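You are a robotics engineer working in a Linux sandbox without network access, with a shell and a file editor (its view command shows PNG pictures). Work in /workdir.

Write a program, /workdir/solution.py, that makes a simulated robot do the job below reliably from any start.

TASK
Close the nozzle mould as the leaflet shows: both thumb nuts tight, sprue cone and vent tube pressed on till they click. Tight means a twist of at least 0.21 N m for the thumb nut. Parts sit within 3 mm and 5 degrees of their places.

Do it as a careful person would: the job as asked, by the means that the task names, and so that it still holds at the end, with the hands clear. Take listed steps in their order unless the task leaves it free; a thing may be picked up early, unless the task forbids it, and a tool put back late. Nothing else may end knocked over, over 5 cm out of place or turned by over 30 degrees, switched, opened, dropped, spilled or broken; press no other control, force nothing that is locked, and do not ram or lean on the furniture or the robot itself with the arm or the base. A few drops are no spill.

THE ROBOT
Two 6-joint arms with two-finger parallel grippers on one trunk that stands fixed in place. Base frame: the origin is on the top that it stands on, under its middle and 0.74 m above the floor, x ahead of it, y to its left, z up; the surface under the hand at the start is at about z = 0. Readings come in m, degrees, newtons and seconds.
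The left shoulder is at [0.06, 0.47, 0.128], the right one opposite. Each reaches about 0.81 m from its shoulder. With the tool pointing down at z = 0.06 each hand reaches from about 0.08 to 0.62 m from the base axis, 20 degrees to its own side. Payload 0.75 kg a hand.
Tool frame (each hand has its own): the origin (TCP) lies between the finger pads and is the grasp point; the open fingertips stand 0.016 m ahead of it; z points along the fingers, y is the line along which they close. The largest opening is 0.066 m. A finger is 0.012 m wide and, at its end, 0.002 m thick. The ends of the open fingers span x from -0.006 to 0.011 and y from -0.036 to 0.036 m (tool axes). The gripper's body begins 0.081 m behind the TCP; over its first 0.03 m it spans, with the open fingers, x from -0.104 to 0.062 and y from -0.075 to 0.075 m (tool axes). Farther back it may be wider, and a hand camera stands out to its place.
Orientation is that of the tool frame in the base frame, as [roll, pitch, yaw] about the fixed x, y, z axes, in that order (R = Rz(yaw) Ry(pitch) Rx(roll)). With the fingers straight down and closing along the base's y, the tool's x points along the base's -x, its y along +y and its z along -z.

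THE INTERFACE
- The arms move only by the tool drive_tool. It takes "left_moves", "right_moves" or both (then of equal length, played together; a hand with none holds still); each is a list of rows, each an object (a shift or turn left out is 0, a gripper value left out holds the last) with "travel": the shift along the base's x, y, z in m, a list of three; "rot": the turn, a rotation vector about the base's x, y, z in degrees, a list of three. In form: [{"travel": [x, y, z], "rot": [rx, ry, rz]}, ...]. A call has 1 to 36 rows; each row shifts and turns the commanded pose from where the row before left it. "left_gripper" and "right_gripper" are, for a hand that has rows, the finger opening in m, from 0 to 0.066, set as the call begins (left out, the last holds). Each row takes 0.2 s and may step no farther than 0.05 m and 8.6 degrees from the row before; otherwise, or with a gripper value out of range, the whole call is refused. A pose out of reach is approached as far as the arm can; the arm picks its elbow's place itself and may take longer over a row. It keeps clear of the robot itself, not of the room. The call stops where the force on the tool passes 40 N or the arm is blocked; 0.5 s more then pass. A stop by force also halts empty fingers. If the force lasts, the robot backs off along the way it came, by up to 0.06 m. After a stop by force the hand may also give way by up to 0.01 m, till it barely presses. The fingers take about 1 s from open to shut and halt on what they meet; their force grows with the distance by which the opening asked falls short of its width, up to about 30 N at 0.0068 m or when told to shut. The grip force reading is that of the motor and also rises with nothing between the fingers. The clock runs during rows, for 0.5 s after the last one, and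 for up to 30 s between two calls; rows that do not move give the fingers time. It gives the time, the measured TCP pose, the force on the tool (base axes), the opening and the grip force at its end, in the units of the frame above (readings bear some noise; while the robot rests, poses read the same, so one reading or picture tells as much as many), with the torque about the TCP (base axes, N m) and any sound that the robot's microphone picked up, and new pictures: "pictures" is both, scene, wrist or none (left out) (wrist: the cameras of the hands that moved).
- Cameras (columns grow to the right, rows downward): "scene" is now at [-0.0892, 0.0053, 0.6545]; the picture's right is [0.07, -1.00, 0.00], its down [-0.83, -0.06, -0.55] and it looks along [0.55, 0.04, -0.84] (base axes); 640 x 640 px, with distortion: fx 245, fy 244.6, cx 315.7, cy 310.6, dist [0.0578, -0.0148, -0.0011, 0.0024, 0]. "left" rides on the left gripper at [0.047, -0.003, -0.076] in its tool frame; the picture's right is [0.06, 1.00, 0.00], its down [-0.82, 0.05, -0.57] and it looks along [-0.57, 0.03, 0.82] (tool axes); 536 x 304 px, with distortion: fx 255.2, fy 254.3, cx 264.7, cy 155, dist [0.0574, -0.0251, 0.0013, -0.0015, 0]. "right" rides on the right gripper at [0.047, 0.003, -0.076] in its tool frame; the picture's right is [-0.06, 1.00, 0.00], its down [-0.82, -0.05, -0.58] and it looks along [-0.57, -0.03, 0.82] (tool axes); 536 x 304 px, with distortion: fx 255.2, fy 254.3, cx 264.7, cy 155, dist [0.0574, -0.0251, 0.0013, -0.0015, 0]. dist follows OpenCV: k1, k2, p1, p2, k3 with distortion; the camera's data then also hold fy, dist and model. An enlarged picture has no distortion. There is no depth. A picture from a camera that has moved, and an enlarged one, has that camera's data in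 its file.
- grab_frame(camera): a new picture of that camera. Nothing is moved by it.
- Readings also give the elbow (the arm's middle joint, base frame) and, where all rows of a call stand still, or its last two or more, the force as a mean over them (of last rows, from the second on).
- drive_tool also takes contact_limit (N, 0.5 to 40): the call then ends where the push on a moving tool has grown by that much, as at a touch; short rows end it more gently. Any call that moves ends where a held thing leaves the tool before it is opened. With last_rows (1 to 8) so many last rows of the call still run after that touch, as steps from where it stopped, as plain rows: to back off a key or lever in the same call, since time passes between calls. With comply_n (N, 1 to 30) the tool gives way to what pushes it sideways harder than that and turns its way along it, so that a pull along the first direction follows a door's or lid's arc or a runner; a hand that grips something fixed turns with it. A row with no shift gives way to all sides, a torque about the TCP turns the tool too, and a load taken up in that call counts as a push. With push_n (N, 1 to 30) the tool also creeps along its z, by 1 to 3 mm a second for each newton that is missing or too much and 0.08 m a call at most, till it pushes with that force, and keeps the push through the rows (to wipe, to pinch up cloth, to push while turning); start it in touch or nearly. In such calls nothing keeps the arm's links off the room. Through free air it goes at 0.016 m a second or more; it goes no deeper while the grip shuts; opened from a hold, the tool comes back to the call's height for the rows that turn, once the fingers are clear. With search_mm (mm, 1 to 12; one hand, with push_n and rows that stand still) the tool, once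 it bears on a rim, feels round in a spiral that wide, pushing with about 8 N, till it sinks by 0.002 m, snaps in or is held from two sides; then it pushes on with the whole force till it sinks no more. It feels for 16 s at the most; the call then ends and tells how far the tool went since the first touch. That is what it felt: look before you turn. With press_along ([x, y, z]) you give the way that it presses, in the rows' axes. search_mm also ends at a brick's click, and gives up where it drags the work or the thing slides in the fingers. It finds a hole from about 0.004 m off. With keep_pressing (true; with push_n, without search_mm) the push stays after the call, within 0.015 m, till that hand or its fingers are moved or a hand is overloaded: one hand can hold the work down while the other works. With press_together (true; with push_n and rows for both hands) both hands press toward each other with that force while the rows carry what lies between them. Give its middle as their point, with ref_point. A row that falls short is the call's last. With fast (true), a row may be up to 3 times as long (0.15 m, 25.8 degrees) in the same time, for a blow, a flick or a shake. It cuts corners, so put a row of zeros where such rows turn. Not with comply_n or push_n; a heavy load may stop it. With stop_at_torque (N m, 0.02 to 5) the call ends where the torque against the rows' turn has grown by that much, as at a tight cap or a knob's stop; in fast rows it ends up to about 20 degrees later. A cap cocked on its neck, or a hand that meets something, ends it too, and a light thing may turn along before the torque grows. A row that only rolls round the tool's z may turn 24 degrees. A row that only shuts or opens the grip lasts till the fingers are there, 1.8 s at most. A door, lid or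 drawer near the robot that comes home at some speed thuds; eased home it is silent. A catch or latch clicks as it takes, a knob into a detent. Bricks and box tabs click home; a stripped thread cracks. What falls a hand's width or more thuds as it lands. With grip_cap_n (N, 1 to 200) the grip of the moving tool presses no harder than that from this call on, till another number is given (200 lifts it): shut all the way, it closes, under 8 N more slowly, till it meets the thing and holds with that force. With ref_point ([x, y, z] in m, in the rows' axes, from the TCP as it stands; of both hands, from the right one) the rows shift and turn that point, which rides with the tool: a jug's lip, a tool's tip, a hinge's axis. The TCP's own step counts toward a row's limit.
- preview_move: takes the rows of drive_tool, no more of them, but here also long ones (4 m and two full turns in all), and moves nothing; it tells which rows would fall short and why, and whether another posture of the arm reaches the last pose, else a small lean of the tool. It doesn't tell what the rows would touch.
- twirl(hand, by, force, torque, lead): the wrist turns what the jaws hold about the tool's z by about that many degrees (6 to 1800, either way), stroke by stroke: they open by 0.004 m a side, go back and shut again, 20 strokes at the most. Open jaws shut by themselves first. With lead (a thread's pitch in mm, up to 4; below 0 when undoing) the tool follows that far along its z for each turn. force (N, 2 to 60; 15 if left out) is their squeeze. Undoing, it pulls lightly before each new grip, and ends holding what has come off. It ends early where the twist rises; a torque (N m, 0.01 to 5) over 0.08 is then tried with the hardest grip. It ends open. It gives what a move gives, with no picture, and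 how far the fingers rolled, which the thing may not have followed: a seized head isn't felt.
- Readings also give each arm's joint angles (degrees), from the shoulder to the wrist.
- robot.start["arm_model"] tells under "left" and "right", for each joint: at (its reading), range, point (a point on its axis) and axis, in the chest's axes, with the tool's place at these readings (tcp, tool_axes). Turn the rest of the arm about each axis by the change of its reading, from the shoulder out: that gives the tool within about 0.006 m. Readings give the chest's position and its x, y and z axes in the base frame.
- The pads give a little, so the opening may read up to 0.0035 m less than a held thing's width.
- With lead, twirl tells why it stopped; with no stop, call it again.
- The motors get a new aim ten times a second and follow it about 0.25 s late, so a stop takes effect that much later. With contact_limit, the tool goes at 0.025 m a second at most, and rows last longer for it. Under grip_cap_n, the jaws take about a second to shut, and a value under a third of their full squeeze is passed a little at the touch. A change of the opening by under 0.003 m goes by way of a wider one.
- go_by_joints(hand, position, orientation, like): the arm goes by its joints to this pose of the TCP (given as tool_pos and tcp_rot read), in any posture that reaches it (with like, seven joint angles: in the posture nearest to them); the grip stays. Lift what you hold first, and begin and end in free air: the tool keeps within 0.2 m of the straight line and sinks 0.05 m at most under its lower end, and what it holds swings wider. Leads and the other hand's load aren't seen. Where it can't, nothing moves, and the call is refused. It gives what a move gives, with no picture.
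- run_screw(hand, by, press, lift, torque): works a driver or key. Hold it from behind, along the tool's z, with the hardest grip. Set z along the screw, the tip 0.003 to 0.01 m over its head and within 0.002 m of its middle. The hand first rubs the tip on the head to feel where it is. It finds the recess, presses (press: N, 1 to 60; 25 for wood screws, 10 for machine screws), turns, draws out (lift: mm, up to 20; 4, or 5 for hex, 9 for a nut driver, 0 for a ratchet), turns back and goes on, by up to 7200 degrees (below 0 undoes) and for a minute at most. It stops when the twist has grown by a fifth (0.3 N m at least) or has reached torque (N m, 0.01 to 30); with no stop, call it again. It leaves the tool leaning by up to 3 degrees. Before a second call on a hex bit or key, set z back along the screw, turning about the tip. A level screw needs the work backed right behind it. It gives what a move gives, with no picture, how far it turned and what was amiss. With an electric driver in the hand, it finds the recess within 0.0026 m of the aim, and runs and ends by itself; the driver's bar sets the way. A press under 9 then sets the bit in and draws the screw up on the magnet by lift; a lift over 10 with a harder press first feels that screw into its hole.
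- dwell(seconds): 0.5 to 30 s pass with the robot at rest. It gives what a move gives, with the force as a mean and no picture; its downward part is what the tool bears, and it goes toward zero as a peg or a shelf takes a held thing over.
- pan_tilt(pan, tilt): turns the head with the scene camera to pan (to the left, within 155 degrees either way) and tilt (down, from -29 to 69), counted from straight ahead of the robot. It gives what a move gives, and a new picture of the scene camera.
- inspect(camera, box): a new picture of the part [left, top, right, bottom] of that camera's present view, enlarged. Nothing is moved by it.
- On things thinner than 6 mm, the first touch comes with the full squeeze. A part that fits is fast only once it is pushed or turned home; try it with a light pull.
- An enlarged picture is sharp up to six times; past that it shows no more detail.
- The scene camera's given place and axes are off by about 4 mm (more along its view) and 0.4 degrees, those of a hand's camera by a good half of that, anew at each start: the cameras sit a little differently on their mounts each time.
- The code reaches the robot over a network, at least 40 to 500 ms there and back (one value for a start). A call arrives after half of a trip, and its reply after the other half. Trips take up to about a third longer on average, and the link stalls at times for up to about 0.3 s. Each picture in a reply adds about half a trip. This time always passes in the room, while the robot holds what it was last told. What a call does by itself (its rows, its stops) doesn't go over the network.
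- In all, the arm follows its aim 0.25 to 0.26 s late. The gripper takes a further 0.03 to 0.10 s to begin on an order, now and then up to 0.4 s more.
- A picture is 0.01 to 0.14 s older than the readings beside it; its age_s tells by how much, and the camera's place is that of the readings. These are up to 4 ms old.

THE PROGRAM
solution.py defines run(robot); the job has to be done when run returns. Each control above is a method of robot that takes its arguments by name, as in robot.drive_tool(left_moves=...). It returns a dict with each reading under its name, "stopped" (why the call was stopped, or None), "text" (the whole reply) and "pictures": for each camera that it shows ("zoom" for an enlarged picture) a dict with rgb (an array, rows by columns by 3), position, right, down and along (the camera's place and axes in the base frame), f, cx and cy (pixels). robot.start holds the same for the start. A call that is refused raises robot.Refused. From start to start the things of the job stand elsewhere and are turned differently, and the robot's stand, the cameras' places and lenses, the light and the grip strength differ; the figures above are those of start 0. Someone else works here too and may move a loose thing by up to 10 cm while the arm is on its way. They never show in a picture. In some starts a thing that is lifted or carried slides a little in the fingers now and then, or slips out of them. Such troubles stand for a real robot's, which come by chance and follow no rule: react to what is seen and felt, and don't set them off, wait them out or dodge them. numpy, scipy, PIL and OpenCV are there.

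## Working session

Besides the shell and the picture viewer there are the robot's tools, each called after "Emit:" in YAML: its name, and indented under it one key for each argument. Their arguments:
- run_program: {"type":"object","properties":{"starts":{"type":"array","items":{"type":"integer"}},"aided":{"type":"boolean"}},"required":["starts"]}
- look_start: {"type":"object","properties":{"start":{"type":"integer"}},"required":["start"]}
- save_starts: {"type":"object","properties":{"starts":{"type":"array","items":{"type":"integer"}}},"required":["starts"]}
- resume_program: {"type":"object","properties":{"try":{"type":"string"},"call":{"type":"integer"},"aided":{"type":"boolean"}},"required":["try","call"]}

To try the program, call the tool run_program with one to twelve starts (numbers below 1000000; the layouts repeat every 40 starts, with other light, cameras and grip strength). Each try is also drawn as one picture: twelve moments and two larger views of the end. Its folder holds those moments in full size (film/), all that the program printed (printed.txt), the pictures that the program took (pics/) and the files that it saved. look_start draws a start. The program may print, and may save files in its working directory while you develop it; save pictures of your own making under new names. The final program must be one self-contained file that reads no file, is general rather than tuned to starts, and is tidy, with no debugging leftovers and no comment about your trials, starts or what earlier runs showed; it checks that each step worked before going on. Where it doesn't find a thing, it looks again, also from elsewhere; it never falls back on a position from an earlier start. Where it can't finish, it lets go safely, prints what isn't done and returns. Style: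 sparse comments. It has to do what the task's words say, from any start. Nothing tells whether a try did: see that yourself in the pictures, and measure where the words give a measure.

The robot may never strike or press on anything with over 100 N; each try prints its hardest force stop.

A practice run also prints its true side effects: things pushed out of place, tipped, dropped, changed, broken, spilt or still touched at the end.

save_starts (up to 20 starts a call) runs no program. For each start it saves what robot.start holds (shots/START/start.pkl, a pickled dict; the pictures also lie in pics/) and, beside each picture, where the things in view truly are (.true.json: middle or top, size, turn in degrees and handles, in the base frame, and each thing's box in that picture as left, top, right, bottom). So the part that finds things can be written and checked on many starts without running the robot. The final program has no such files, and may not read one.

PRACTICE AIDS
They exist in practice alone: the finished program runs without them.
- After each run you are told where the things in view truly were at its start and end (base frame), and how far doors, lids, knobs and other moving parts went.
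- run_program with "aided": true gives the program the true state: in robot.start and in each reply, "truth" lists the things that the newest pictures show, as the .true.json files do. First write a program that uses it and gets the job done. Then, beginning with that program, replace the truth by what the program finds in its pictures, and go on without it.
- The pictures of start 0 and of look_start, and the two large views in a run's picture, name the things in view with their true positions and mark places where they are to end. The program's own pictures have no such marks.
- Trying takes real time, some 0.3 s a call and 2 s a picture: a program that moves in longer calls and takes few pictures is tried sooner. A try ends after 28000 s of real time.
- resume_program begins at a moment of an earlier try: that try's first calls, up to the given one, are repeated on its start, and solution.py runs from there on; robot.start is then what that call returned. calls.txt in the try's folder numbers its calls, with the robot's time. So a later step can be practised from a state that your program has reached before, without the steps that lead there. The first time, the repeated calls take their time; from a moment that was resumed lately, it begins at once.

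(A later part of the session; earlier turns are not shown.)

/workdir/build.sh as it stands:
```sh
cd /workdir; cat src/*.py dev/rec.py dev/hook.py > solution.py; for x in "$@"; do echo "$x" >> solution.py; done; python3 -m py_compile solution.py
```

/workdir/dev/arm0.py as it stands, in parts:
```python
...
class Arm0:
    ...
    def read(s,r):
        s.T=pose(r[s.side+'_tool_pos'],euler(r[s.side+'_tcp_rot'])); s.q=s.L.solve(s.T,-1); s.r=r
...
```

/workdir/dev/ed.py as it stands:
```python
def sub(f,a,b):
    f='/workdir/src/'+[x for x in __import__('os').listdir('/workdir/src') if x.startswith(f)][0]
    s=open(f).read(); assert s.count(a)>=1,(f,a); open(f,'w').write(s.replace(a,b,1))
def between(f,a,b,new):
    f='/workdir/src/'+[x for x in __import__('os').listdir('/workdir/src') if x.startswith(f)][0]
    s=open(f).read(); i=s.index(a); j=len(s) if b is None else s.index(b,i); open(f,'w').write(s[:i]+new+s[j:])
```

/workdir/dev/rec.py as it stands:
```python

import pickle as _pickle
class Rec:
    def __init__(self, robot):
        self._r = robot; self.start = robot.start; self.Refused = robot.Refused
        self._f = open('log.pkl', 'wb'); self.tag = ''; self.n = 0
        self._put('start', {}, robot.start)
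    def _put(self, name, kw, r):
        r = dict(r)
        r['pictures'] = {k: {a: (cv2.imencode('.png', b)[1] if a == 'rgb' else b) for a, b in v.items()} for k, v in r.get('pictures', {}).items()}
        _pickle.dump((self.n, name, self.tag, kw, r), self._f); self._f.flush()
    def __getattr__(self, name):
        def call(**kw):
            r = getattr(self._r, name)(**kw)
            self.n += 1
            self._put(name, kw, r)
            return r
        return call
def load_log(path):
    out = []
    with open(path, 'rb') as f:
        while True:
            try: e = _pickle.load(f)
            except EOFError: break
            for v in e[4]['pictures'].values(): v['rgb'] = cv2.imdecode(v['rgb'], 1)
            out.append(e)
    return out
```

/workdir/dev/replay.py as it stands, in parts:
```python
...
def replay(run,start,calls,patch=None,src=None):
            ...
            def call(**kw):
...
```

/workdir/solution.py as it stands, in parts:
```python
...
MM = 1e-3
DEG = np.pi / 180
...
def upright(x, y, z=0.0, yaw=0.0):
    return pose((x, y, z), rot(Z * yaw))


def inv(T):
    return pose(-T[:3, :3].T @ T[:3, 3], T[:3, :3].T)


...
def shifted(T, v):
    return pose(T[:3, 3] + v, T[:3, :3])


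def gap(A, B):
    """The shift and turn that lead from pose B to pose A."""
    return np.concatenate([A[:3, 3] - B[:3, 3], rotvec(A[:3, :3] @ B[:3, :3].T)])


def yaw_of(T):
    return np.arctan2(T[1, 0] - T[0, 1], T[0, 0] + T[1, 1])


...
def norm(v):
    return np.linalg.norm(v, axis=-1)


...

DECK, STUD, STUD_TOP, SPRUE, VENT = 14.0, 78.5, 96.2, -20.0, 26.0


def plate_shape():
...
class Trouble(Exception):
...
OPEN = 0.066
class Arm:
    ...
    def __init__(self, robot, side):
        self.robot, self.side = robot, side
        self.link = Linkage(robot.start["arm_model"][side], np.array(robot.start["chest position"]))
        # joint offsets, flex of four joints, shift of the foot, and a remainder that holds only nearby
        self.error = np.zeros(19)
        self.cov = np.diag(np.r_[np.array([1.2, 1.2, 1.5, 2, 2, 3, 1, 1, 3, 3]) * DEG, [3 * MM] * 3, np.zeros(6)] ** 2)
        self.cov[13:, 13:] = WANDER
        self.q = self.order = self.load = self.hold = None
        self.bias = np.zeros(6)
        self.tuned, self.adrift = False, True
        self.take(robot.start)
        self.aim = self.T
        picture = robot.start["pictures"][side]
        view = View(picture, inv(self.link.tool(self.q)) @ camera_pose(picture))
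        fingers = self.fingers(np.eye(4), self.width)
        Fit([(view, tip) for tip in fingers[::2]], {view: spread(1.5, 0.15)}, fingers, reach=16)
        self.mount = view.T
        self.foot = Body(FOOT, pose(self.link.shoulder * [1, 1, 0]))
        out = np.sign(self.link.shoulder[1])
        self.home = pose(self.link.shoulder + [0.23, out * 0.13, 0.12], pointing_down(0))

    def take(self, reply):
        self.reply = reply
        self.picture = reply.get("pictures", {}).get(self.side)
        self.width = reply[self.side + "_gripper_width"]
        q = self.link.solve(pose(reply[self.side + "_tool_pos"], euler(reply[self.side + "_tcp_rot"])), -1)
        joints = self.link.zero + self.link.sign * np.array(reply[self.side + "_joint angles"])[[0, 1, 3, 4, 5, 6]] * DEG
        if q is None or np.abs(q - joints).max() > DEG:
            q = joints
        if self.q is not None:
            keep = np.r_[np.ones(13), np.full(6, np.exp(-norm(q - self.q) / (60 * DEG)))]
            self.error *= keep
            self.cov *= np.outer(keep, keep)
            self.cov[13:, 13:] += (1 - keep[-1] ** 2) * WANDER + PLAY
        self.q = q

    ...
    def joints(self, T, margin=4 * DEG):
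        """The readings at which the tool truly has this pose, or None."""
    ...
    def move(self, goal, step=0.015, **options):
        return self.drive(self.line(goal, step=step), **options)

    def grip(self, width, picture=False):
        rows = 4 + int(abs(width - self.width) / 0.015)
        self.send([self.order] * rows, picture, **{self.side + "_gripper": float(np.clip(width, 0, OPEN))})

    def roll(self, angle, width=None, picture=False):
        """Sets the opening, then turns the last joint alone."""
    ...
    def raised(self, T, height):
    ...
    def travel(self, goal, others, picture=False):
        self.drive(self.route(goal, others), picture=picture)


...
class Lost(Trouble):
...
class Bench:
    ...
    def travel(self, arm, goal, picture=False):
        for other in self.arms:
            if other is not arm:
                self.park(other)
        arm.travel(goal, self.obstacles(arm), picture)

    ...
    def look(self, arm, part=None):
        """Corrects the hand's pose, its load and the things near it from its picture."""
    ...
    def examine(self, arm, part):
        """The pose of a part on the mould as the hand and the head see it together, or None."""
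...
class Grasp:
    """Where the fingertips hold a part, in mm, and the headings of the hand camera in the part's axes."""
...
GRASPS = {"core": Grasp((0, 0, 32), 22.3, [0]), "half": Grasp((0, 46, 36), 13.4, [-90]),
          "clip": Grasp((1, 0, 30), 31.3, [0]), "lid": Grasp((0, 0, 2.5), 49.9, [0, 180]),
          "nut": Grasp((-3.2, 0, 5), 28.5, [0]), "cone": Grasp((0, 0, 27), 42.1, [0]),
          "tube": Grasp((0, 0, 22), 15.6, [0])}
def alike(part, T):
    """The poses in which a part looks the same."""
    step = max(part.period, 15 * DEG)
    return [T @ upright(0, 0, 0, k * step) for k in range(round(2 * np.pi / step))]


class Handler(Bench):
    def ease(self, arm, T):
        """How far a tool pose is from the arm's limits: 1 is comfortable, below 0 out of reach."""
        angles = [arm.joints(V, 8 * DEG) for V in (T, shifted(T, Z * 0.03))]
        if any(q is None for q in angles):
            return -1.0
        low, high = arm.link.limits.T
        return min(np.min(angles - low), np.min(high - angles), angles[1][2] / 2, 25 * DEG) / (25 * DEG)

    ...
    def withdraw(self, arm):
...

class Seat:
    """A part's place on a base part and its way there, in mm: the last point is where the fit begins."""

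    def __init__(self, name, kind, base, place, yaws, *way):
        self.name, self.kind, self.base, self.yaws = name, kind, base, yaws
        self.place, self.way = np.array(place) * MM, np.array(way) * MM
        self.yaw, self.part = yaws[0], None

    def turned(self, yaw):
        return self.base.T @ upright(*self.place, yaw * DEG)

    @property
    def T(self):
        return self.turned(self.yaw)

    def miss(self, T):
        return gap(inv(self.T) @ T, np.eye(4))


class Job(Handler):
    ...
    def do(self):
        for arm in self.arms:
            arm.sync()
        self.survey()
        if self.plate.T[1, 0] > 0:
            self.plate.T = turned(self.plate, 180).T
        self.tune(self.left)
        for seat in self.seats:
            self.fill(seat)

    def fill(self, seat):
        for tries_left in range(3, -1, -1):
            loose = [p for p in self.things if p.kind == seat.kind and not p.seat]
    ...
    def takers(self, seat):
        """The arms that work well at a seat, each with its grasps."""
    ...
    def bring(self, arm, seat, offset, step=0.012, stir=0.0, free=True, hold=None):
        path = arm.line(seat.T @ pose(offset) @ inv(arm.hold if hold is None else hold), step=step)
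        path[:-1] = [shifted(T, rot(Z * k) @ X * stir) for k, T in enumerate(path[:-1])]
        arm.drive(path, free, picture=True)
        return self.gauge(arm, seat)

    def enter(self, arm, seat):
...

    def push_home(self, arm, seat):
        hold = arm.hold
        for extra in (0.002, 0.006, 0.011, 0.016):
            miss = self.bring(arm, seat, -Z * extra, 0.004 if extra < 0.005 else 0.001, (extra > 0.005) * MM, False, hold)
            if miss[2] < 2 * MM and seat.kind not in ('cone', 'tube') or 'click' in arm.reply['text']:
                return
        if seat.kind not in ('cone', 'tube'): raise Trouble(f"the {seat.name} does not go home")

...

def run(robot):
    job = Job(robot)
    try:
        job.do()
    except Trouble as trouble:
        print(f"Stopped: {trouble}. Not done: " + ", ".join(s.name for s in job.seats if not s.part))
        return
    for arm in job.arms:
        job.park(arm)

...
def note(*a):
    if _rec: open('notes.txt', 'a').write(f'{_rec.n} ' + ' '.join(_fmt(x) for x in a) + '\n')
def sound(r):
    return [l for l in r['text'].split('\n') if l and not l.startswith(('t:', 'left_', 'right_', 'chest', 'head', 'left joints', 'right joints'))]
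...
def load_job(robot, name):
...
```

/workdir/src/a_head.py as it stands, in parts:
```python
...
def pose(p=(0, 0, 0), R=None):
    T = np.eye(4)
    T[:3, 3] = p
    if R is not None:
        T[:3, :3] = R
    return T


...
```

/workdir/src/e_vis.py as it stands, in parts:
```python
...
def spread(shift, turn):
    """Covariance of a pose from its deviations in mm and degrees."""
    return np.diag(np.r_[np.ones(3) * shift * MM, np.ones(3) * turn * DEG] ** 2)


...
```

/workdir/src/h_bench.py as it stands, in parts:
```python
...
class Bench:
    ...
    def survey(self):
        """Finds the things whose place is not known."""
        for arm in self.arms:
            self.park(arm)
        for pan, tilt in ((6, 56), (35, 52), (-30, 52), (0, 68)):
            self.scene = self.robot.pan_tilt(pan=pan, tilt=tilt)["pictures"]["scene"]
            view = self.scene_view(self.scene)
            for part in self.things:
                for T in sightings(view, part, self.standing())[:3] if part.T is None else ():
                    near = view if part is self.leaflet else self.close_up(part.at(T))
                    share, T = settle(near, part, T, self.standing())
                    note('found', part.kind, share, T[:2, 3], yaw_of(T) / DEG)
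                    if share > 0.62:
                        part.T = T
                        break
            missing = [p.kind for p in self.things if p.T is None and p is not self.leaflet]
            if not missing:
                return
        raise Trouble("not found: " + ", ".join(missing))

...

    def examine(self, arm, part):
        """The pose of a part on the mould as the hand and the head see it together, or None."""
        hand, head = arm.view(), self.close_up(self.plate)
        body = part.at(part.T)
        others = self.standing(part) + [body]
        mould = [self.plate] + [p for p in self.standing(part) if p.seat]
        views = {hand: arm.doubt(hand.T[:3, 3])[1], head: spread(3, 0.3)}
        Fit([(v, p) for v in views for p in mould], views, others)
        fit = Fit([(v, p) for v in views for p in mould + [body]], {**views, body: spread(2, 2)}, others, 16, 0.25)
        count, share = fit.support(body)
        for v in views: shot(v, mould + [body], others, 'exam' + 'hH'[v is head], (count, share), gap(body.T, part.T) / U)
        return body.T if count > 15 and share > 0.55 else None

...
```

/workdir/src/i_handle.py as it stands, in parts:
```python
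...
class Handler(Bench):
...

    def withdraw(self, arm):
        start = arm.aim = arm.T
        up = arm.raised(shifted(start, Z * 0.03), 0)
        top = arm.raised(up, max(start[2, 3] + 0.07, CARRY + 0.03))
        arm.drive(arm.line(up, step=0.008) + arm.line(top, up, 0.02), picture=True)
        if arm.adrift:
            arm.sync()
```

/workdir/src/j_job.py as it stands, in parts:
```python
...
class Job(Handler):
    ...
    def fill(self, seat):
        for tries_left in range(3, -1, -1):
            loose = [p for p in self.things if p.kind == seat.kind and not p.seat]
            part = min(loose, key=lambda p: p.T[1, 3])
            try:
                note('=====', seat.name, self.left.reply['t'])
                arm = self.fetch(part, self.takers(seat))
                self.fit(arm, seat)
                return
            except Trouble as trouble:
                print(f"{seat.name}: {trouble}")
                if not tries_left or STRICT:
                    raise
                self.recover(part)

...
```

```bash
cd /workdir && python3 - <<'E'
exec(open('/workdir/dev/ed.py').read())
sub('d','''-20.0, 26.0
''','''-20.0, 26.0
THREAD, LEAD = 7.5 * MM, 1.25 * MM / (2 * np.pi)
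''')
sub('i','"nut": Grasp((-3.2, 0, 5), 28.5, [0])','"nut": Grasp((-3.2, 0, 5), 29.8, [0])')
between('j','    def push_home(self','def run(robot)','''    def push_home(self, arm, seat, height=0.0):
        hold = arm.hold
        for extra in (0.002, 0.006, 0.011, 0.016):
            stir = extra > 0.005
            miss = self.bring(arm, seat, Z * (height - extra), 0.001 if stir else 0.004, stir * MM, False, hold)
            if miss[2] < height + 2 * MM:
                return
        raise Trouble(f"the {seat.name} does not go home")

    def snap_on(self, arm, seat):
        hold = arm.hold
        for extra in (0.003, 0.007, 0.012, 0.017, 0.022):
            if "snap" in arm.heard:
                break
            self.bring(arm, seat, -Z * extra, 0.001, 0.5 * MM, False, hold)
        if "snap" not in arm.heard:
            raise Trouble(f"the {seat.name} did not click")

    def release(self, arm, seat, part):
        """Lets go of a part on the mould and tells how far it is from its seat."""
        arm.grip(GRASPS[part.kind].width + 0.012)
        self.withdraw(arm)
        arm.grip(OPEN, picture=True)
        T = self.examine(arm, part)
        if T is None:
            raise Lost(f"the {seat.name} is not seen in its place")
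        note('SEATED', seat.name, seat.miss(T) / U)
        part.T = upright(*T[:2, 3], T[2, 3] if part.kind == "nut" else seat.T[2, 3], yaw_of(T))
        return seat.miss(T)

    def fit(self, arm, seat):
        part = arm.load
        seat.yaw = max(seat.yaws, key=lambda yaw: round(min(self.ease(arm, seat.turned(yaw) @ inv(arm.hold)), 0.5), 1))
        arm.heard = ""
        self.enter(arm, seat)
        if seat.kind in ("cone", "tube"):
            self.snap_on(arm, seat)
        else:
            self.push_home(arm, seat, THREAD * (seat.kind == "nut"))
        T = arm.T @ arm.hold
        part.T, part.seat, arm.load = upright(*T[:2, 3], seat.T[2, 3], yaw_of(T)), seat, None
        if seat.kind == "nut":
            self.run_down(arm, seat, part)
        else:
            self.release(arm, seat, part)
        seat.part = part

    def turn_nut(self, arm, nut, angle):
        width = GRASPS["nut"].width
        if not arm.roll(angle, 0 if arm.width > width + 0.003 else None) or abs(arm.width - width) > 0.004:
            raise Trouble(f"the fingers lost the {nut.seat.name}")
        nut.T = nut.T @ upright(0, 0, -LEAD * angle, -angle)
        note('turn', angle / DEG, arm.twist, arm.width / MM, arm.reply[arm.side + '_ft_force'], sound(arm.reply))

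    def nut_grasps(self, arm, nut):
        poses = [T @ GRASPS["nut"].poses()[0] for T in alike(nut, nut.T)]
        return [T for T in poses if arm.joints(T, 6 * DEG) is not None]

    def centre(self, arm, nut):
        for _ in range(2):
            self.look(arm)
            goal = min(self.nut_grasps(arm, nut), key=lambda T: abs(arm.joints(T)[5] - arm.q[5]))
            miss = gap(goal, arm.T)
            note('centre', miss / U)
            if norm(miss[:2]) < 1.3 * MM and abs(miss[2]) < 2 * MM:
                break
            arm.move(goal, 0.006, picture=True)

    def turn_back(self, arm, nut):
        arm.roll(-((arm.q[5] + 168 * DEG) // nut.period) * nut.period, 0.04, picture=True)
        self.centre(arm, nut)

    def straddle(self, arm, nut):
        goal = min(self.nut_grasps(arm, nut), key=lambda T: abs(arm.joints(T)[5] + 110 * DEG))
        arm.grip(0.042)
        self.travel(arm, arm.raised(shifted(goal, Z * 0.03), 0), picture=True)
        self.centre(arm, nut)

    def run_down(self, arm, seat, nut):
        """Screws a nut to just above the lid; farther down it would tip the lid."""
        nut.T = upright(*seat.T[:2, 3], seat.T[2, 3] + THREAD, yaw_of(nut.T))
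        most = 120 * DEG
        for _ in range(3):
            while (angle := (seat.miss(nut.T)[2] - 0.4 * MM) / LEAD) > 10 * DEG:
                if arm.q[5] > 140 * DEG or most > np.pi:
                    self.turn_back(arm, nut)
                self.turn_nut(arm, nut, min(angle, 168 * DEG - arm.q[5], most))
                most = 2 * np.pi
            if self.release(arm, seat, nut)[2] < 1.3 * MM:
                return
            self.straddle(arm, nut)
        raise Trouble(f"the {seat.name} does not run down")

    def tighten(self, seat, torque, back=0.0):
        arm, nut = self.takers(seat)[0][0], seat.part
        self.straddle(arm, nut)
        arm.roll(4 * DEG)
        idle, twist, turned = np.clip(arm.twist, 0.02, 0.15), 0.0, 0.0
        while twist < torque:
            if turned > 4 * np.pi:
                raise Trouble(f"the {seat.name} does not get tight")
            if arm.q[5] > 160 * DEG:
                self.turn_back(arm, nut)
            step = (6 if twist < 0.08 else 3) * DEG
            self.turn_nut(arm, nut, step)
            twist, turned = arm.twist - idle, turned + step
        note('TIGHT', seat.name, idle, twist, turned / DEG)
        if back:
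            self.turn_nut(arm, nut, -back)
        self.release(arm, seat, nut)

    def clamp(self, first, second):
        """Levels the lid between the nuts, then tightens both."""
        self.tighten(second, 0.12, back=45 * DEG)
        self.tighten(first, TIGHT)
        self.tighten(second, TIGHT)
        self.tighten(first, TIGHT)


''')
sub('j','''            self.fill(seat)
''','''            self.fill(seat)
            if seat is self.seats[7]:
                self.clamp(*self.seats[6:8])
''')
sub('j','class Seat:','TIGHT = 0.32\n\n\nclass Seat:')
sub('g','''        self.reply = reply
''','''        self.reply = reply
        self.heard += str(reply.get("heard", ""))
''')
sub('g','''        self.bias = np.zeros(6)
''','''        self.bias, self.heard = np.zeros(6), ""
''')
E
cat > /tmp/x.py <<'E'
def run(robot):
    job = load_job(robot, '12_2_173')
    for a in job.arms: a.heard = ''
    for seat in job.seats[6:]:
        job.fill(seat)
        if seat is job.seats[7]: job.clamp(*job.seats[6:8])
E
sh build.sh; cat /tmp/x.py >> solution.py
```

```text
(no output)
```

Emit:
resume_program:
  try: "012_start2"
  call: 173
  aided: true

```text
start 2: the program ran to its end; ended at 1203 s after 256 calls; force stops 0; side effects: none; picture: runs/014_start2/film.png
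truly, at the start (base frame, m): oval core middle [0.213, -0.064, 0.025], turned -170.0 degrees; mould half middle [0.085, 0.287, 0.028], turned 30.0 degrees; flange clip middle [0.207, 0.326, 0.022], turned 151.0 degrees; mould half middle [0.263, 0.43, 0.028], turned 79.0 degrees; flange clip middle [0.343, -0.152, 0.022], turned 26.0 degrees; mould lid middle [0.394, 0.315, 0.01], turned -91.0 degrees; thumb nut middle [0.218, -0.005, 0.008], turned -46.0 degrees; thumb nut middle [0.114, 0.052, 0.008], turned -22.0 degrees; sprue cone middle [0.087, -0.083, 0.019], turned 158.0 degrees; vent tube middle [0.412, -0.066, 0.02], turned 152.0 degrees; mould base plate middle [0.23, 0.15, 0.048], turned -90.0 degrees; leaflet middle [0.558, 0.096, 0.133], turned -90.0 degrees
truly, at the end (base frame, m): mould half middle [0.255, 0.15, 0.042], turned -91.0 degrees; flange clip middle [0.23, 0.211, 0.036], turned 89.0 degrees; mould half middle [0.201, 0.151, 0.042], turned 89.0 degrees; flange clip middle [0.227, 0.09, 0.036], turned -91.0 degrees; mould lid middle [0.229, 0.15, 0.08], turned -91.0 degrees; thumb nut middle [0.227, 0.072, 0.088], turned -19.0 degrees; thumb nut middle [0.229, 0.229, 0.088], turned 30.0 degrees; sprue cone middle [0.229, 0.17, 0.099], turned -127.0 degrees; vent tube middle [0.228, 0.124, 0.1], turned -90.0 degrees; mould base plate middle [0.228, 0.151, 0.048], turned -91.0 degrees; leaflet middle [0.558, 0.096, 0.133], turned -90.0 degrees; spoke cross middle [0.29, -0.895, 0.006], turned -45.0 degrees
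left nut: the nut is not where it was
```

```bash
cd /workdir; f=runs/014_start2/notes.txt; grep -E "gauge|SEATED|====" $f | cut -c1-130; grep -B4 TIGHT $f | cut -c1-80; grep centre $f | cut -c1-40 | awk '{printf "%s %s %s %s; ", $1,$3,$4,$5}'
```

```text
0 ===== right nut 510.4
12 gauge [1.3 -0.70 31.5 -0.24 -0.26 0.11] aim [0.17 -0.03 29.0] F [0.42 -0.92 2.4] []
13 gauge [-0.51 0.43 21.3 -0.21 -0.31 0.03] aim [0.06 -0.01 20.1] F [0.34 -0.81 2.2] []
14 gauge [-0.49 0.81 11.6 -0.04 -0.09 0.07] aim [-0.01 0.00 10.2] F [0.34 -1.1 2.3] []
15 gauge [-0.02 0.29 8.0 0.00 0.07 0.19] aim [0.00 0.01 5.5] F [1.1 -0.63 6.7] []
38 SEATED right nut [0.86 0.69 -1.5 -0.34 0.13 119.9]
38 ===== left nut 641.6
51 ===== left nut 678.7
63 gauge [0.61 -0.56 29.0 -0.01 0.02 -0.02] aim [0.08 0.00 29.1] F [0.25 -0.14 2.1] []
64 gauge [-0.22 -1.0 20.4 0.02 0.01 -0.05] aim [0.04 0.01 20.2] F [0.31 0.15 2.3] []
65 gauge [0.36 0.26 12.2 0.18 0.07 0.32] aim [-0.00 0.01 10.2] F [0.28 -0.21 2.4] []
66 gauge [0.35 0.01 7.7 -0.00 -0.23 -0.15] aim [-0.02 -0.02 5.5] F [0.84 -1.4 4.3] []
87 SEATED left nut [-0.04 0.32 0.74 0.16 0.32 118.9]
129 SEATED left nut [0.04 0.10 0.24 -0.64 -0.24 2.3]
171 SEATED right nut [-0.15 0.04 -0.13 -0.33 -0.10 -50.7]
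192 SEATED left nut [0.19 0.07 -0.08 -0.45 -0.07 -38.3]
202 SEATED right nut [0.45 0.38 -1.1 0.47 0.44 -57.1]
202 ===== sprue cone 1031.2
213 gauge [0.65 -1.8 28.3 -0.21 -0.35 -0.32] aim [0.32 -0.03 22.9] F [0.09 -0.60 2.8] []
214 gauge [1.6 -1.1 16.6 -0.09 -0.23 -0.02] aim [0.05 -0.04 14.0] F [0.38 -0.62 2.5] []
215 gauge [0.47 0.49 21.4 0.39 -0.05 -0.04] aim [-0.06 -0.02 23.0] F [0.59 -0.37 -4.1] []
216 gauge [0.31 -1.5 15.9 -0.42 -0.21 0.05] aim [-0.14 0.04 14.0] F [0.77 -1.6 2.6] []
217 gauge [0.31 -0.02 2.4 0.05 0.13 -0.18] aim [-0.20 0.04 2.0] F [0.20 -1.6 2.9] []
218 gauge [-0.02 0.11 0.44 0.02 -0.57 -0.31] aim [0.29 0.08 -3.0] F [0.25 0.58 12.2] [heard: snap]
222 SEATED sprue cone [0.05 0.08 0.32 -0.22 -0.02 -0.61]
222 ===== vent tube 1089.3
249 gauge [0.23 0.09 24.5 0.02 0.09 0.20] aim [0.10 -0.02 23.1] F [0.76 -0.25 2.6] []
250 gauge [0.08 0.11 14.3 0.08 0.16 -0.34] aim [-0.26 0.28 14.0] F [0.24 -0.37 3.1] []
251 gauge [-0.79 -0.62 2.8 -0.09 -0.06 0.29] aim [0.37 -0.08 2.0] F [-0.89 1.6 3.7] []
252 gauge [-0.49 0.17 2.0 0.03 -0.09 -0.45] aim [0.18 0.26 -3.0] F [-2.5 4.8 15.0] [heard: snap]
256 SEATED vent tube [0.06 0.26 0.37 -0.04 0.45 -0.54]
121 turn 3.0 0.08 28.7 [4.6 -5.4 0.10] []
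122 turn 6.0 0.13 28.7 [3.0 -3.9 0.80] []
123 turn 3.0 0.11 28.7 [3.6 -4.9 2.8] []
124 turn 3.0 0.17 28.6 [2.7 -3.2 3.8] []
124 TIGHT left nut 0.02 0.15 165.0
--
164 turn 3.0 0.28 27.7 [3.2 -5.2 3.9] []
165 turn 3.0 0.31 27.7 [1.4 -5.3 1.8] []
166 turn 3.0 0.31 27.7 [-0.20 -3.4 0.50] []
167 turn 3.0 0.34 27.7 [-0.20 -1.8 2.5] []
167 TIGHT right nut 0.02 0.32 171.0
--
185 turn 3.0 0.27 27.9 [-2.0 1.0 1.9] []
186 turn 3.0 0.28 27.7 [-2.9 2.7 2.4] []
187 turn 3.0 0.29 27.7 [-2.7 3.0 2.1] []
188 turn 3.0 0.34 27.7 [-2.8 2.1 5.7] []
188 TIGHT left nut 0.02 0.32 42.0
--
195 centre [0.28 1.2 -32.5 0.67 0.13 0.17]
196   look blur 2.1 [0.19 0.06 -0.03 -0.02 -0.12 -0.05] {plate:[85 0.87] lid:[12
196 centre [0.46 0.07 -0.31 0.43 0.12 -0.03]
198 turn 6.0 0.50 27.9 [-1.0 0.40 2.1] []
198 TIGHT right nut 0.03 0.48 6.0
17 [3.4 0.99 3.1; 18 [1.7 0.08 3.2; 21 [-1.6 1.4 -1.8; 22 [-0.07 1.7 -1.9; 25 [0.24 -0.72 -1.0; 27 [0.82 -1.9 -1.4; 28 [-0.13 0.19 -1.6; 30 [0.21 0.54 -1.5; 32 [-0.45 0.77 -2.3; 33 [-0.18 0.63 -1.6; 68 [0.68 -0.35 3.2; 69 [0.80 -1.2 -0.63; 72 [0.76 0.36 -0.86; 74 [0.88 0.33 -1.4; 76 [0.94 -0.37 -2.2; 77 [-0.41 1.2 -2.1; 80 [-0.24 -0.23 0.72; 82 [0.19 -0.39 0.32; 91 [0.81 1.4 -30.1; 92 [0.85 -1.00 -0.27; 132 [-0.55 2.0 -31.1; 133 [0.99 -0.57 -0.58; 174 [-0.97 1.3 -30.9; 175 [-0.44 0.31 -1.8; 195 [0.28 1.2 -32.5; 196 [0.46 0.07 -0.31; 
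```

```bash
cd /workdir
python3 - <<'E'
exec(open('/workdir/dev/ed.py').read())
sub('j','''        self.tighten(second, TIGHT)
        self.tighten(first, TIGHT)
''','''        self.tighten(second, TIGHT)
''')
sub('j','TIGHT = 0.32','TIGHT = 0.34')
sub('j','''        self.withdraw(arm)
        arm.grip(OPEN, picture=True)
        T = self.examine(arm, part)''','''        self.withdraw(arm, 0.11)
        arm.grip(OPEN, picture=True)
        if part.kind == "nut":
            part.T = pose(np.r_[seat.T[:2, 3], part.T[2, 3]], part.T[:3, :3])
        T = self.examine(arm, part, spread([0.15, 0.15, 2], [1, 1, 8]) if part.kind == "nut" else spread(2, 2))''')
sub('h','def examine(self, arm, part):','def examine(self, arm, part, doubt):')
sub('h','body: spread(2, 2)}','body: doubt}')
sub('i','def withdraw(self, arm):','def withdraw(self, arm, rise=0.07):')
sub('i','start[2, 3] + 0.07','start[2, 3] + rise')
sub('j','''        for arm in self.arms:
            if arm.aim is not arm.home:
                arm.load = None
''','''        for arm in self.arms:
            if arm.load and arm.width > GRASPS[part.kind].width - 0.006:
                raise Trouble("still held")
            if arm.aim is not arm.home:
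                arm.load = None
''')
sub('j','for tries_left in range(3, -1, -1)','for tries_left in range(2, -1, -1)')
E
sh build.sh
```

```text
(no output)
```

Emit:
run_program:
  starts: [0,1,3,4,5,6,7,8,9,10,11,12]
  aided: true

```text
start 0: the program ran to its end; ended at 1190 s after 415 calls; force stops 0; side effects: none; picture: runs/015_start0/film.png
truly, at the start (base frame, m): oval core middle [0.192, -0.002, 0.025], turned -107.0 degrees; mould half middle [0.077, 0.191, 0.028], turned 13.0 degrees; flange clip middle [0.404, -0.179, 0.022], turned 16.0 degrees; mould half middle [0.465, 0.093, 0.028], turned -176.0 degrees; flange clip middle [0.439, -0.011, 0.022], turned -169.0 degrees; mould lid middle [0.332, 0.339, 0.01], turned 96.0 degrees; thumb nut middle [0.224, 0.171, 0.008], turned -70.0 degrees; thumb nut middle [0.374, -0.289, 0.008], turned 147.0 degrees; sprue cone middle [0.277, -0.304, 0.019], turned -100.0 degrees; vent tube middle [0.156, -0.208, 0.02], turned -135.0 degrees; mould base plate middle [0.33, 0.05, 0.048], turned -90.0 degrees; leaflet middle [0.647, 0.086, 0.133], turned -91.0 degrees
truly, at the end (base frame, m): mould half middle [0.303, 0.05, 0.042], turned 90.0 degrees; flange clip middle [0.331, -0.009, 0.036], turned -90.0 degrees; mould half middle [0.357, 0.05, 0.042], turned -90.0 degrees; flange clip middle [0.33, 0.111, 0.036], turned 90.0 degrees; mould lid middle [0.329, 0.05, 0.08], turned -90.0 degrees; thumb nut middle [0.33, 0.128, 0.088], turned -112.0 degrees; thumb nut middle [0.33, -0.029, 0.088], turned 92.0 degrees; sprue cone middle [0.329, 0.07, 0.099], turned -30.0 degrees; vent tube middle [0.329, 0.024, 0.1], turned -14.0 degrees; casting resin can middle [0.69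, 0.6, 0.061], turned -70.0 degrees

start 1: the program ran to its end; ended at 539 s after 194 calls; force stops 0; side effects: mould lid is still touched; picture: runs/015_start1/film.png
truly, at the start (base frame, m): oval core middle [0.484, -0.3, 0.025], turned 126.0 degrees; mould half middle [0.33, 0.323, 0.028], turned 47.0 degrees; flange clip middle [0.449, 0.138, 0.022], turned -74.0 degrees; mould half middle [0.174, 0.038, 0.028], turned -145.0 degrees; flange clip middle [0.387, -0.314, 0.022], turned 84.0 degrees; mould lid middle [0.468, 0.304, 0.01], turned 103.0 degrees; thumb nut middle [0.072, -0.094, 0.008], turned 104.0 degrees; thumb nut middle [0.325, -0.142, 0.008], turned -18.0 degrees; sprue cone middle [0.43, -0.075, 0.019], turned 40.0 degrees; vent tube middle [0.494, -0.155, 0.02], turned 128.0 degrees; mould base plate middle [0.33, 0.05, 0.048], turned -90.0 degrees; leaflet middle [0.649, 0.03, 0.133], turned -94.0 degrees
truly, at the end (base frame, m): oval core middle [0.33, 0.05, 0.039], turned 90.0 degrees; mould half middle [0.303, 0.05, 0.042], turned 90.0 degrees; flange clip middle [0.33, 0.111, 0.036], turned 90.0 degrees; mould half middle [0.357, 0.05, 0.042], turned -90.0 degrees; flange clip middle [0.331, -0.009, 0.036], turned -90.0 degrees; mould lid middle [0.331, 0.049, 0.09], turned -90.0 degrees; thumb nut middle [0.072, -0.094, 0.008], turned 104.0 degrees; thumb nut middle [0.325, -0.142, 0.008], turned -18.0 degrees; sprue cone middle [0.43, -0.075, 0.019], turned 40.0 degrees; vent tube middle [0.494, -0.155, 0.02], turned 128.0 degrees; mould base plate middle [0.33, 0.05, 0.048], turned -90.0 degrees; leaflet middle [0.649, 0.03, 0.133], turned -94.0 degrees
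right clip: the clip is not where it was
lid: the left arm was stopped on its way: stopped in row 9 (left hand): the held thing left the tool; the commanded pose is now the measured one
lid: the lid does not go home
Stopped: still held. Not done: lid, right nut, left nut, sprue cone, vent tube

start 3: the program ran to its end; ended at 261 s after 96 calls; force stops 0; side effects: mould half is still touched; picture: runs/015_start3/film.png
truly, at the start (base frame, m): oval core middle [0.469, -0.256, 0.025], turned 147.0 degrees; mould half middle [0.475, 0.082, 0.028], turned -123.0 degrees; flange clip middle [0.222, 0.238, 0.022], turned 129.0 degrees; mould half middle [0.299, 0.271, 0.028], turned 76.0 degrees; flange clip middle [0.168, 0.148, 0.022], turned -20.0 degrees; mould lid middle [0.489, 0.288, 0.01], turned -101.0 degrees; thumb nut middle [0.453, -0.127, 0.008], turned -78.0 degrees; thumb nut middle [0.441, -0.03, 0.008], turned 163.0 degrees; sprue cone middle [0.17, -0.152, 0.019], turned 176.0 degrees; vent tube middle [0.431, -0.173, 0.02], turned 140.0 degrees; mould base plate middle [0.33, 0.05, 0.048], turned -90.0 degrees; leaflet middle [0.655, 0.114, 0.133], turned -89.0 degrees
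truly, at the end (base frame, m): oval core middle [0.33, 0.05, 0.039], turned 90.0 degrees; mould half middle [0.361, 0.049, 0.042], turned -90.0 degrees; flange clip middle [0.222, 0.238, 0.022], turned 129.0 degrees; mould half middle [0.299, 0.271, 0.028], turned 76.0 degrees; flange clip middle [0.168, 0.148, 0.022], turned -20.0 degrees; mould lid middle [0.489, 0.288, 0.01], turned -101.0 degrees; thumb nut middle [0.453, -0.127, 0.008], turned -78.0 degrees; thumb nut middle [0.441, -0.03, 0.008], turned 163.0 degrees; sprue cone middle [0.17, -0.152, 0.019], turned 176.0 degrees; vent tube middle [0.431, -0.173, 0.02], turned 140.0 degrees; mould base plate middle [0.33, 0.05, 0.048], turned -90.0 degrees; leaflet middle [0.655, 0.114, 0.133], turned -89.0 degrees
far half: the far half does not go home
Stopped: still held. Not done: far half, near half, right clip, left clip, lid, right nut, left nut, sprue cone, vent tube

start 4: the program ran to its end; ended at 1113 s after 459 calls; force stops 0; side effects: none; picture: runs/015_start4/film.png
truly, at the start (base frame, m): oval core middle [0.196, 0.18, 0.025], turned -16.0 degrees; mould half middle [0.256, 0.399, 0.028], turned 25.0 degrees; flange clip middle [0.333, -0.038, 0.022], turned 118.0 degrees; mould half middle [0.13, 0.067, 0.028], turned 145.0 degrees; flange clip middle [0.18, -0.023, 0.022], turned 97.0 degrees; mould lid middle [0.413, 0.408, 0.01], turned 117.0 degrees; thumb nut middle [0.317, -0.149, 0.008], turned 40.0 degrees; thumb nut middle [0.376, -0.159, 0.008], turned 66.0 degrees; sprue cone middle [0.496, 0.192, 0.019], turned -7.0 degrees; vent tube middle [0.252, -0.197, 0.02], turned -180.0 degrees; mould base plate middle [0.33, 0.15, 0.048], turned -90.0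 degrees; leaflet middle [0.66, 0.189, 0.133], turned -92.0 degrees
truly, at the end (base frame, m): mould half middle [0.3, 0.151, 0.042], turned 89.0 degrees; flange clip middle [0.325, 0.09, 0.036], turned -91.0 degrees; mould half middle [0.354, 0.149, 0.042], turned -91.0 degrees; flange clip middle [0.328, 0.211, 0.036], turned 88.0 degrees; mould lid middle [0.327, 0.149, 0.08], turned -92.0 degrees; thumb nut middle [0.329, 0.229, 0.088], turned 99.0 degrees; thumb nut middle [0.325, 0.072, 0.088], turned 95.0 degrees; sprue cone middle [0.328, 0.169, 0.099], turned 37.0 degrees; vent tube middle [0.326, 0.123, 0.1], turned -61.0 degrees; spoke cross middle [0.39, -0.895, 0.006], turned -45.0 degrees
near half: the half is not where it was

start 5: the program ran to its end; ended at 87 s after 44 calls; force stops 0; side effects: none; picture: runs/015_start5/film.png
truly, at the start (base frame, m): oval core middle [0.436, 0.267, 0.025], turned -86.0 degrees; mould half middle [0.214, 0.43, 0.028], turned 102.0 degrees; flange clip middle [0.496, 0.142, 0.022], turned 79.0 degrees; mould half middle [0.132, 0.168, 0.028], turned 42.0 degrees; flange clip middle [0.189, -0.169, 0.022], turned 18.0 degrees; mould lid middle [0.462, 0.471, 0.01], turned -115.0 degrees; thumb nut middle [0.179, -0.227, 0.008], turned -151.0 degrees; thumb nut middle [0.227, -0.006, 0.008], turned -122.0 degrees; sprue cone middle [0.289, -0.159, 0.019], turned -38.0 degrees; vent tube middle [0.436, -0.042, 0.02], turned 41.0 degrees; mould base plate middle [0.33, 0.15, 0.048], turned -90.0 degrees; leaflet middle [0.667, 0.241, 0.133], turned -90.0 degrees
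truly, at the end (base frame, m): oval core middle [0.511, 0.198, 0.012], turned 106.0 degrees; mould half middle [0.214, 0.43, 0.028], turned 102.0 degrees; flange clip middle [0.496, 0.142, 0.022], turned 79.0 degrees; mould half middle [0.132, 0.168, 0.028], turned 42.0 degrees; flange clip middle [0.189, -0.169, 0.022], turned 18.0 degrees; mould lid middle [0.462, 0.471, 0.01], turned -115.0 degrees; thumb nut middle [0.179, -0.227, 0.008], turned -151.0 degrees; thumb nut middle [0.227, -0.006, 0.008], turned -122.0 degrees; sprue cone middle [0.289, -0.159, 0.019], turned -38.0 degrees; vent tube middle [0.436, -0.042, 0.02], turned 41.0 degrees; spoke cross middle [0.39, -0.895, 0.006], turned -45.0 degrees
core: the core slipped out
Stopped: not found: core. Not done: core, far half, near half, right clip, left clip, lid, right nut, left nut, sprue cone, vent tube

start 6: the program ran to its end; ended at 1250 s after 441 calls; force stops 0; side effects: none; picture: runs/015_start6/film.png
truly, at the start (base frame, m): oval core middle [0.308, -0.121, 0.025], turned 10.0 degrees; mould half middle [0.131, 0.241, 0.028], turned 17.0 degrees; flange clip middle [0.436, 0.143, 0.022], turned -14.0 degrees; mould half middle [0.419, 0.033, 0.028], turned 142.0 degrees; flange clip middle [0.259, -0.19, 0.022], turned 42.0 degrees; mould lid middle [0.339, 0.355, 0.01], turned -135.0 degrees; thumb nut middle [0.4, -0.075, 0.008], turned 95.0 degrees; thumb nut middle [0.288, -0.039, 0.008], turned -91.0 degrees; sprue cone middle [0.159, -0.034, 0.019], turned -131.0 degrees; vent tube middle [0.365, -0.308, 0.02], turned -50.0 degrees; mould base plate middle [0.28, 0.1, 0.048], turned -90.0 degrees; leaflet middle [0.602, 0.128, 0.133], turned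 -91.0 degrees
truly, at the end (base frame, m): mould half middle [0.252, 0.101, 0.042], turned 90.0 degrees; flange clip middle [0.279, 0.16, 0.036], turned 90.0 degrees; mould half middle [0.305, 0.1, 0.042], turned -90.0 degrees; flange clip middle [0.278, 0.039, 0.036], turned -90.0 degrees; mould lid middle [0.279, 0.1, 0.08], turned -90.0 degrees; thumb nut middle [0.279, 0.022, 0.088], turned 166.0 degrees; thumb nut middle [0.279, 0.179, 0.088], turned -6.0 degrees; sprue cone middle [0.279, 0.12, 0.099], turned -47.0 degrees; vent tube middle [0.279, 0.074, 0.1], turned 56.0 degrees; casting resin can middle [0.64, 0.65, 0.061], turned -70.0 degrees; spoke cross middle [0.34, -0.945, 0.006], turned -45.0 degrees

start 7: the program ran to its end; ended at 1044 s after 415 calls; force stops 0; side effects: none; picture: runs/015_start7/film.png
truly, at the start (base frame, m): oval core middle [0.182, -0.09, 0.025], turned -166.0 degrees; mould half middle [0.183, 0.261, 0.028], turned -173.0 degrees; flange clip middle [0.234, 0.012, 0.022], turned 177.0 degrees; mould half middle [0.334, 0.417, 0.028], turned 47.0 degrees; flange clip middle [0.185, 0.095, 0.022], turned -107.0 degrees; mould lid middle [0.48, 0.337, 0.01], turned -90.0 degrees; thumb nut middle [0.518, 0.156, 0.008], turned -48.0 degrees; thumb nut middle [0.278, -0.081, 0.008], turned -172.0 degrees; sprue cone middle [0.227, -0.17, 0.019], turned -41.0 degrees; vent tube middle [0.504, -0.055, 0.02], turned 23.0 degrees; mould base plate middle [0.33, 0.1, 0.048], turned -90.0 degrees; leaflet middle [0.657, 0.023, 0.133], turned -91.0 degrees
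truly, at the end (base frame, m): mould half middle [0.357, 0.1, 0.042], turned -90.0 degrees; flange clip middle [0.331, 0.039, 0.036], turned -90.0 degrees; mould half middle [0.303, 0.1, 0.042], turned 90.0 degrees; flange clip middle [0.331, 0.16, 0.036], turned 90.0 degrees; mould lid middle [0.329, 0.1, 0.08], turned -90.0 degrees; thumb nut middle [0.329, 0.179, 0.088], turned 101.0 degrees; thumb nut middle [0.33, 0.022, 0.088], turned -123.0 degrees; sprue cone middle [0.329, 0.12, 0.099], turned 25.0 degrees; vent tube middle [0.329, 0.074, 0.1], turned 123.0 degrees; spoke cross middle [0.39, -0.945, 0.006], turned -45.0 degrees; casting resin can middle [0.69, 0.65, 0.061], turned -70.0 degrees

start 8: the program ran to its end; ended at 1199 s after 452 calls; force stops 0; side effects: none; picture: runs/015_start8/film.png
truly, at the start (base frame, m): oval core middle [0.457, -0.051, 0.025], turned 59.0 degrees; mould half middle [0.205, 0.285, 0.028], turned -81.0 degrees; flange clip middle [0.496, -0.26, 0.022], turned -73.0 degrees; mould half middle [0.342, 0.305, 0.028], turned -111.0 degrees; flange clip middle [0.083, -0.115, 0.022], turned -64.0 degrees; mould lid middle [0.435, 0.331, 0.01], turned -91.0 degrees; thumb nut middle [0.495, 0.031, 0.008], turned 24.0 degrees; thumb nut middle [0.387, -0.187, 0.008], turned -46.0 degrees; sprue cone middle [0.307, -0.149, 0.019], turned 144.0 degrees; vent tube middle [0.25, -0.096, 0.02], turned 107.0 degrees; mould base plate middle [0.33, 0.05, 0.048], turned -90.0 degrees; leaflet middle [0.652, -0.022, 0.133], turned -93.0 degrees
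truly, at the end (base frame, m): mould half middle [0.357, 0.05, 0.042], turned -90.0 degrees; flange clip middle [0.33, -0.01, 0.036], turned -90.0 degrees; mould half middle [0.303, 0.05, 0.042], turned 90.0 degrees; flange clip middle [0.33, 0.11, 0.036], turned 89.0 degrees; mould lid middle [0.329, 0.05, 0.08], turned -90.0 degrees; thumb nut middle [0.33, 0.128, 0.088], turned 28.0 degrees; thumb nut middle [0.329, -0.029, 0.088], turned -119.0 degrees; sprue cone middle [0.329, 0.07, 0.099], turned -126.0 degrees; vent tube middle [0.328, 0.024, 0.1], turned -115.0 degrees; casting resin can middle [0.69, 0.6, 0.061], turned -70.0 degrees

start 9: the program ran to its end; ended at 538 s after 199 calls; force stops 0; side effects: mould lid is still touched; picture: runs/015_start9/film.png
truly, at the start (base frame, m): oval core middle [0.438, 0.14, 0.025], turned 93.0 degrees; mould half middle [0.283, 0.433, 0.028], turned -88.0 degrees; flange clip middle [0.426, -0.303, 0.022], turned 25.0 degrees; mould half middle [0.151, 0.156, 0.028], turned -110.0 degrees; flange clip middle [0.4, -0.115, 0.022], turned 60.0 degrees; mould lid middle [0.444, 0.402, 0.01], turned -66.0 degrees; thumb nut middle [0.482, -0.007, 0.008], turned -133.0 degrees; thumb nut middle [0.269, -0.159, 0.008], turned 32.0 degrees; sprue cone middle [0.31, -0.09, 0.019], turned 130.0 degrees; vent tube middle [0.481, 0.177, 0.02], turned -62.0 degrees; mould base plate middle [0.33, 0.15, 0.048], turned -90.0 degrees; leaflet middle [0.651, 0.138, 0.133], turned -90.0 degrees
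truly, at the end (base frame, m): oval core middle [0.33, 0.149, 0.039], turned 90.0 degrees; mould half middle [0.304, 0.149, 0.042], turned 90.0 degrees; flange clip middle [0.33, 0.089, 0.036], turned -90.0 degrees; mould half middle [0.357, 0.149, 0.042], turned -90.0 degrees; flange clip middle [0.33, 0.21, 0.036], turned 90.0 degrees; mould lid middle [0.331, 0.149, 0.09], turned -90.0 degrees; thumb nut middle [0.482, -0.007, 0.008], turned -133.0 degrees; thumb nut middle [0.269, -0.159, 0.008], turned 32.0 degrees; sprue cone middle [0.31, -0.09, 0.019], turned 130.0 degrees; vent tube middle [0.481, 0.177, 0.02], turned -62.0 degrees; mould base plate middle [0.33, 0.15, 0.048], turned -90.0 degrees; leaflet middle [0.651, 0.138, 0.133], turned -90.0 degrees; spoke cross middle [0.39, -0.895, 0.006], turned -45.0 degrees
near half: the half is not where it was
lid: the lid does not go home
Stopped: still held. Not done: lid, right nut, left nut, sprue cone, vent tube

start 10: the program ran to its end; ended at 1158 s after 456 calls; force stops 0; side effects: none; picture: runs/015_start10/film.png
truly, at the start (base frame, m): oval core middle [0.452, 0.074, 0.025], turned 147.0 degrees; mould half middle [0.195, 0.077, 0.028], turned -128.0 degrees; flange clip middle [0.182, 0.205, 0.022], turned -101.0 degrees; mould half middle [0.232, 0.348, 0.028], turned -91.0 degrees; flange clip middle [0.338, -0.153, 0.022], turned 36.0 degrees; mould lid middle [0.447, 0.411, 0.01], turned 116.0 degrees; thumb nut middle [0.284, -0.123, 0.008], turned 148.0 degrees; thumb nut middle [0.342, -0.217, 0.008], turned 77.0 degrees; sprue cone middle [0.25, -0.054, 0.019], turned -63.0 degrees; vent tube middle [0.441, 0.009, 0.02], turned -122.0 degrees;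 mould base plate middle [0.33, 0.15, 0.048], turned -90.0 degrees; leaflet middle [0.645, 0.146, 0.133], turned -90.0 degrees
truly, at the end (base frame, m): mould half middle [0.354, 0.15, 0.042], turned -91.0 degrees; flange clip middle [0.328, 0.211, 0.036], turned 89.0 degrees; mould half middle [0.3, 0.152, 0.042], turned 89.0 degrees; flange clip middle [0.326, 0.09, 0.036], turned -91.0 degrees; mould lid middle [0.327, 0.15, 0.08], turned -91.0 degrees; thumb nut middle [0.329, 0.229, 0.088], turned -150.0 degrees; thumb nut middle [0.326, 0.072, 0.088], turned 130.0 degrees; sprue cone middle [0.328, 0.17, 0.099], turned 9.0 degrees; vent tube middle [0.326, 0.124, 0.1], turned -76.0 degrees; spoke cross middle [0.39, -0.895, 0.006], turned -45.0 degrees; casting resin can middle [0.69, 0.7, 0.061], turned -70.0 degrees
left clip: the clip is not where it was

start 11: the program ran to its end; ended at 206 s after 79 calls; force stops 0; side effects: mould half is still touched; picture: runs/015_start11/film.png
truly, at the start (base frame, m): oval core middle [0.178, -0.222, 0.025], turned 22.0 degrees; mould half middle [0.313, 0.389, 0.028], turned -88.0 degrees; flange clip middle [0.2, -0.001, 0.022], turned 168.0 degrees; mould half middle [0.163, 0.259, 0.028], turned -53.0 degrees; flange clip middle [0.45, 0.07, 0.022], turned -180.0 degrees; mould lid middle [0.396, 0.376, 0.01], turned -95.0 degrees; thumb nut middle [0.269, -0.172, 0.008], turned 106.0 degrees; thumb nut middle [0.467, -0.155, 0.008], turned -164.0 degrees; sprue cone middle [0.378, -0.085, 0.019], turned 16.0 degrees; vent tube middle [0.322, -0.234, 0.02], turned 16.0 degrees; mould base plate middle [0.33, 0.15, 0.048], turned -90.0 degrees; leaflet middle [0.648,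 0.239, 0.133], turned -91.0 degrees
truly, at the end (base frame, m): oval core middle [0.33, 0.15, 0.039], turned -90.0 degrees; mould half middle [0.313, 0.389, 0.028], turned -88.0 degrees; flange clip middle [0.2, -0.001, 0.022], turned 168.0 degrees; mould half middle [0.362, 0.149, 0.042], turned -90.0 degrees; flange clip middle [0.45, 0.07, 0.022], turned -180.0 degrees; mould lid middle [0.396, 0.376, 0.01], turned -95.0 degrees; thumb nut middle [0.269, -0.172, 0.008], turned 106.0 degrees; thumb nut middle [0.467, -0.155, 0.008], turned -164.0 degrees; sprue cone middle [0.378, -0.085, 0.019], turned 16.0 degrees; vent tube middle [0.322, -0.234, 0.02], turned 16.0 degrees; mould base plate middle [0.33, 0.15, 0.048], turned -90.0 degrees; leaflet middle [0.648, 0.239, 0.133], turned -91.0 degrees; spoke cross middle [0.39, -0.895, 0.006], turned -45.0 degrees
far half: the far half does not go home
Stopped: still held. Not done: far half, near half, right clip, left clip, lid, right nut, left nut, sprue cone, vent tube

start 12: the program ran to its end; ended at 169 s after 68 calls; force stops 0; side effects: none; picture: runs/015_start12/film.png
truly, at the start (base frame, m): oval core middle [0.341, -0.177, 0.025], turned 138.0 degrees; mould half middle [0.124, 0.29, 0.028], turned 71.0 degrees; flange clip middle [0.335, -0.106, 0.022], turned -66.0 degrees; mould half middle [0.33, 0.421, 0.028], turned -33.0 degrees; flange clip middle [0.18, -0.125, 0.022], turned 18.0 degrees; mould lid middle [0.495, 0.339, 0.01], turned -102.0 degrees; thumb nut middle [0.348, -0.305, 0.008], turned -156.0 degrees; thumb nut middle [0.465, 0.039, 0.008], turned 152.0 degrees; sprue cone middle [0.487, -0.064, 0.019], turned 51.0 degrees; vent tube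 middle [0.186, 0.008, 0.02], turned 77.0 degrees; mould base plate middle [0.33, 0.15, 0.048], turned -90.0 degrees; leaflet middle [0.659, 0.127, 0.133], turned -89.0 degrees
truly, at the end (base frame, m): oval core middle [0.234, 0.059, 0.012], turned 11.0 degrees; mould half middle [0.124, 0.29, 0.028], turned 71.0 degrees; flange clip middle [0.335, -0.106, 0.022], turned -66.0 degrees; mould half middle [0.33, 0.421, 0.028], turned -33.0 degrees; flange clip middle [0.18, -0.125, 0.022], turned 18.0 degrees; mould lid middle [0.495, 0.339, 0.01], turned -102.0 degrees; thumb nut middle [0.348, -0.305, 0.008], turned -156.0 degrees; thumb nut middle [0.465, 0.039, 0.008], turned 152.0 degrees; sprue cone middle [0.487, -0.064, 0.019], turned 51.0 degrees; vent tube middle [0.186, 0.008, 0.02], turned 77.0 degrees; spoke cross middle [0.39, -0.895, 0.006], turned -45.0 degrees
core: the left arm was stopped on its way: stopped in row 16 (left hand): the held thing left the tool; the commanded pose is now the measured one
Stopped: not found: core. Not done: core, far half, near half, right clip, left clip, lid, right nut, left nut, sprue cone, vent tube
```

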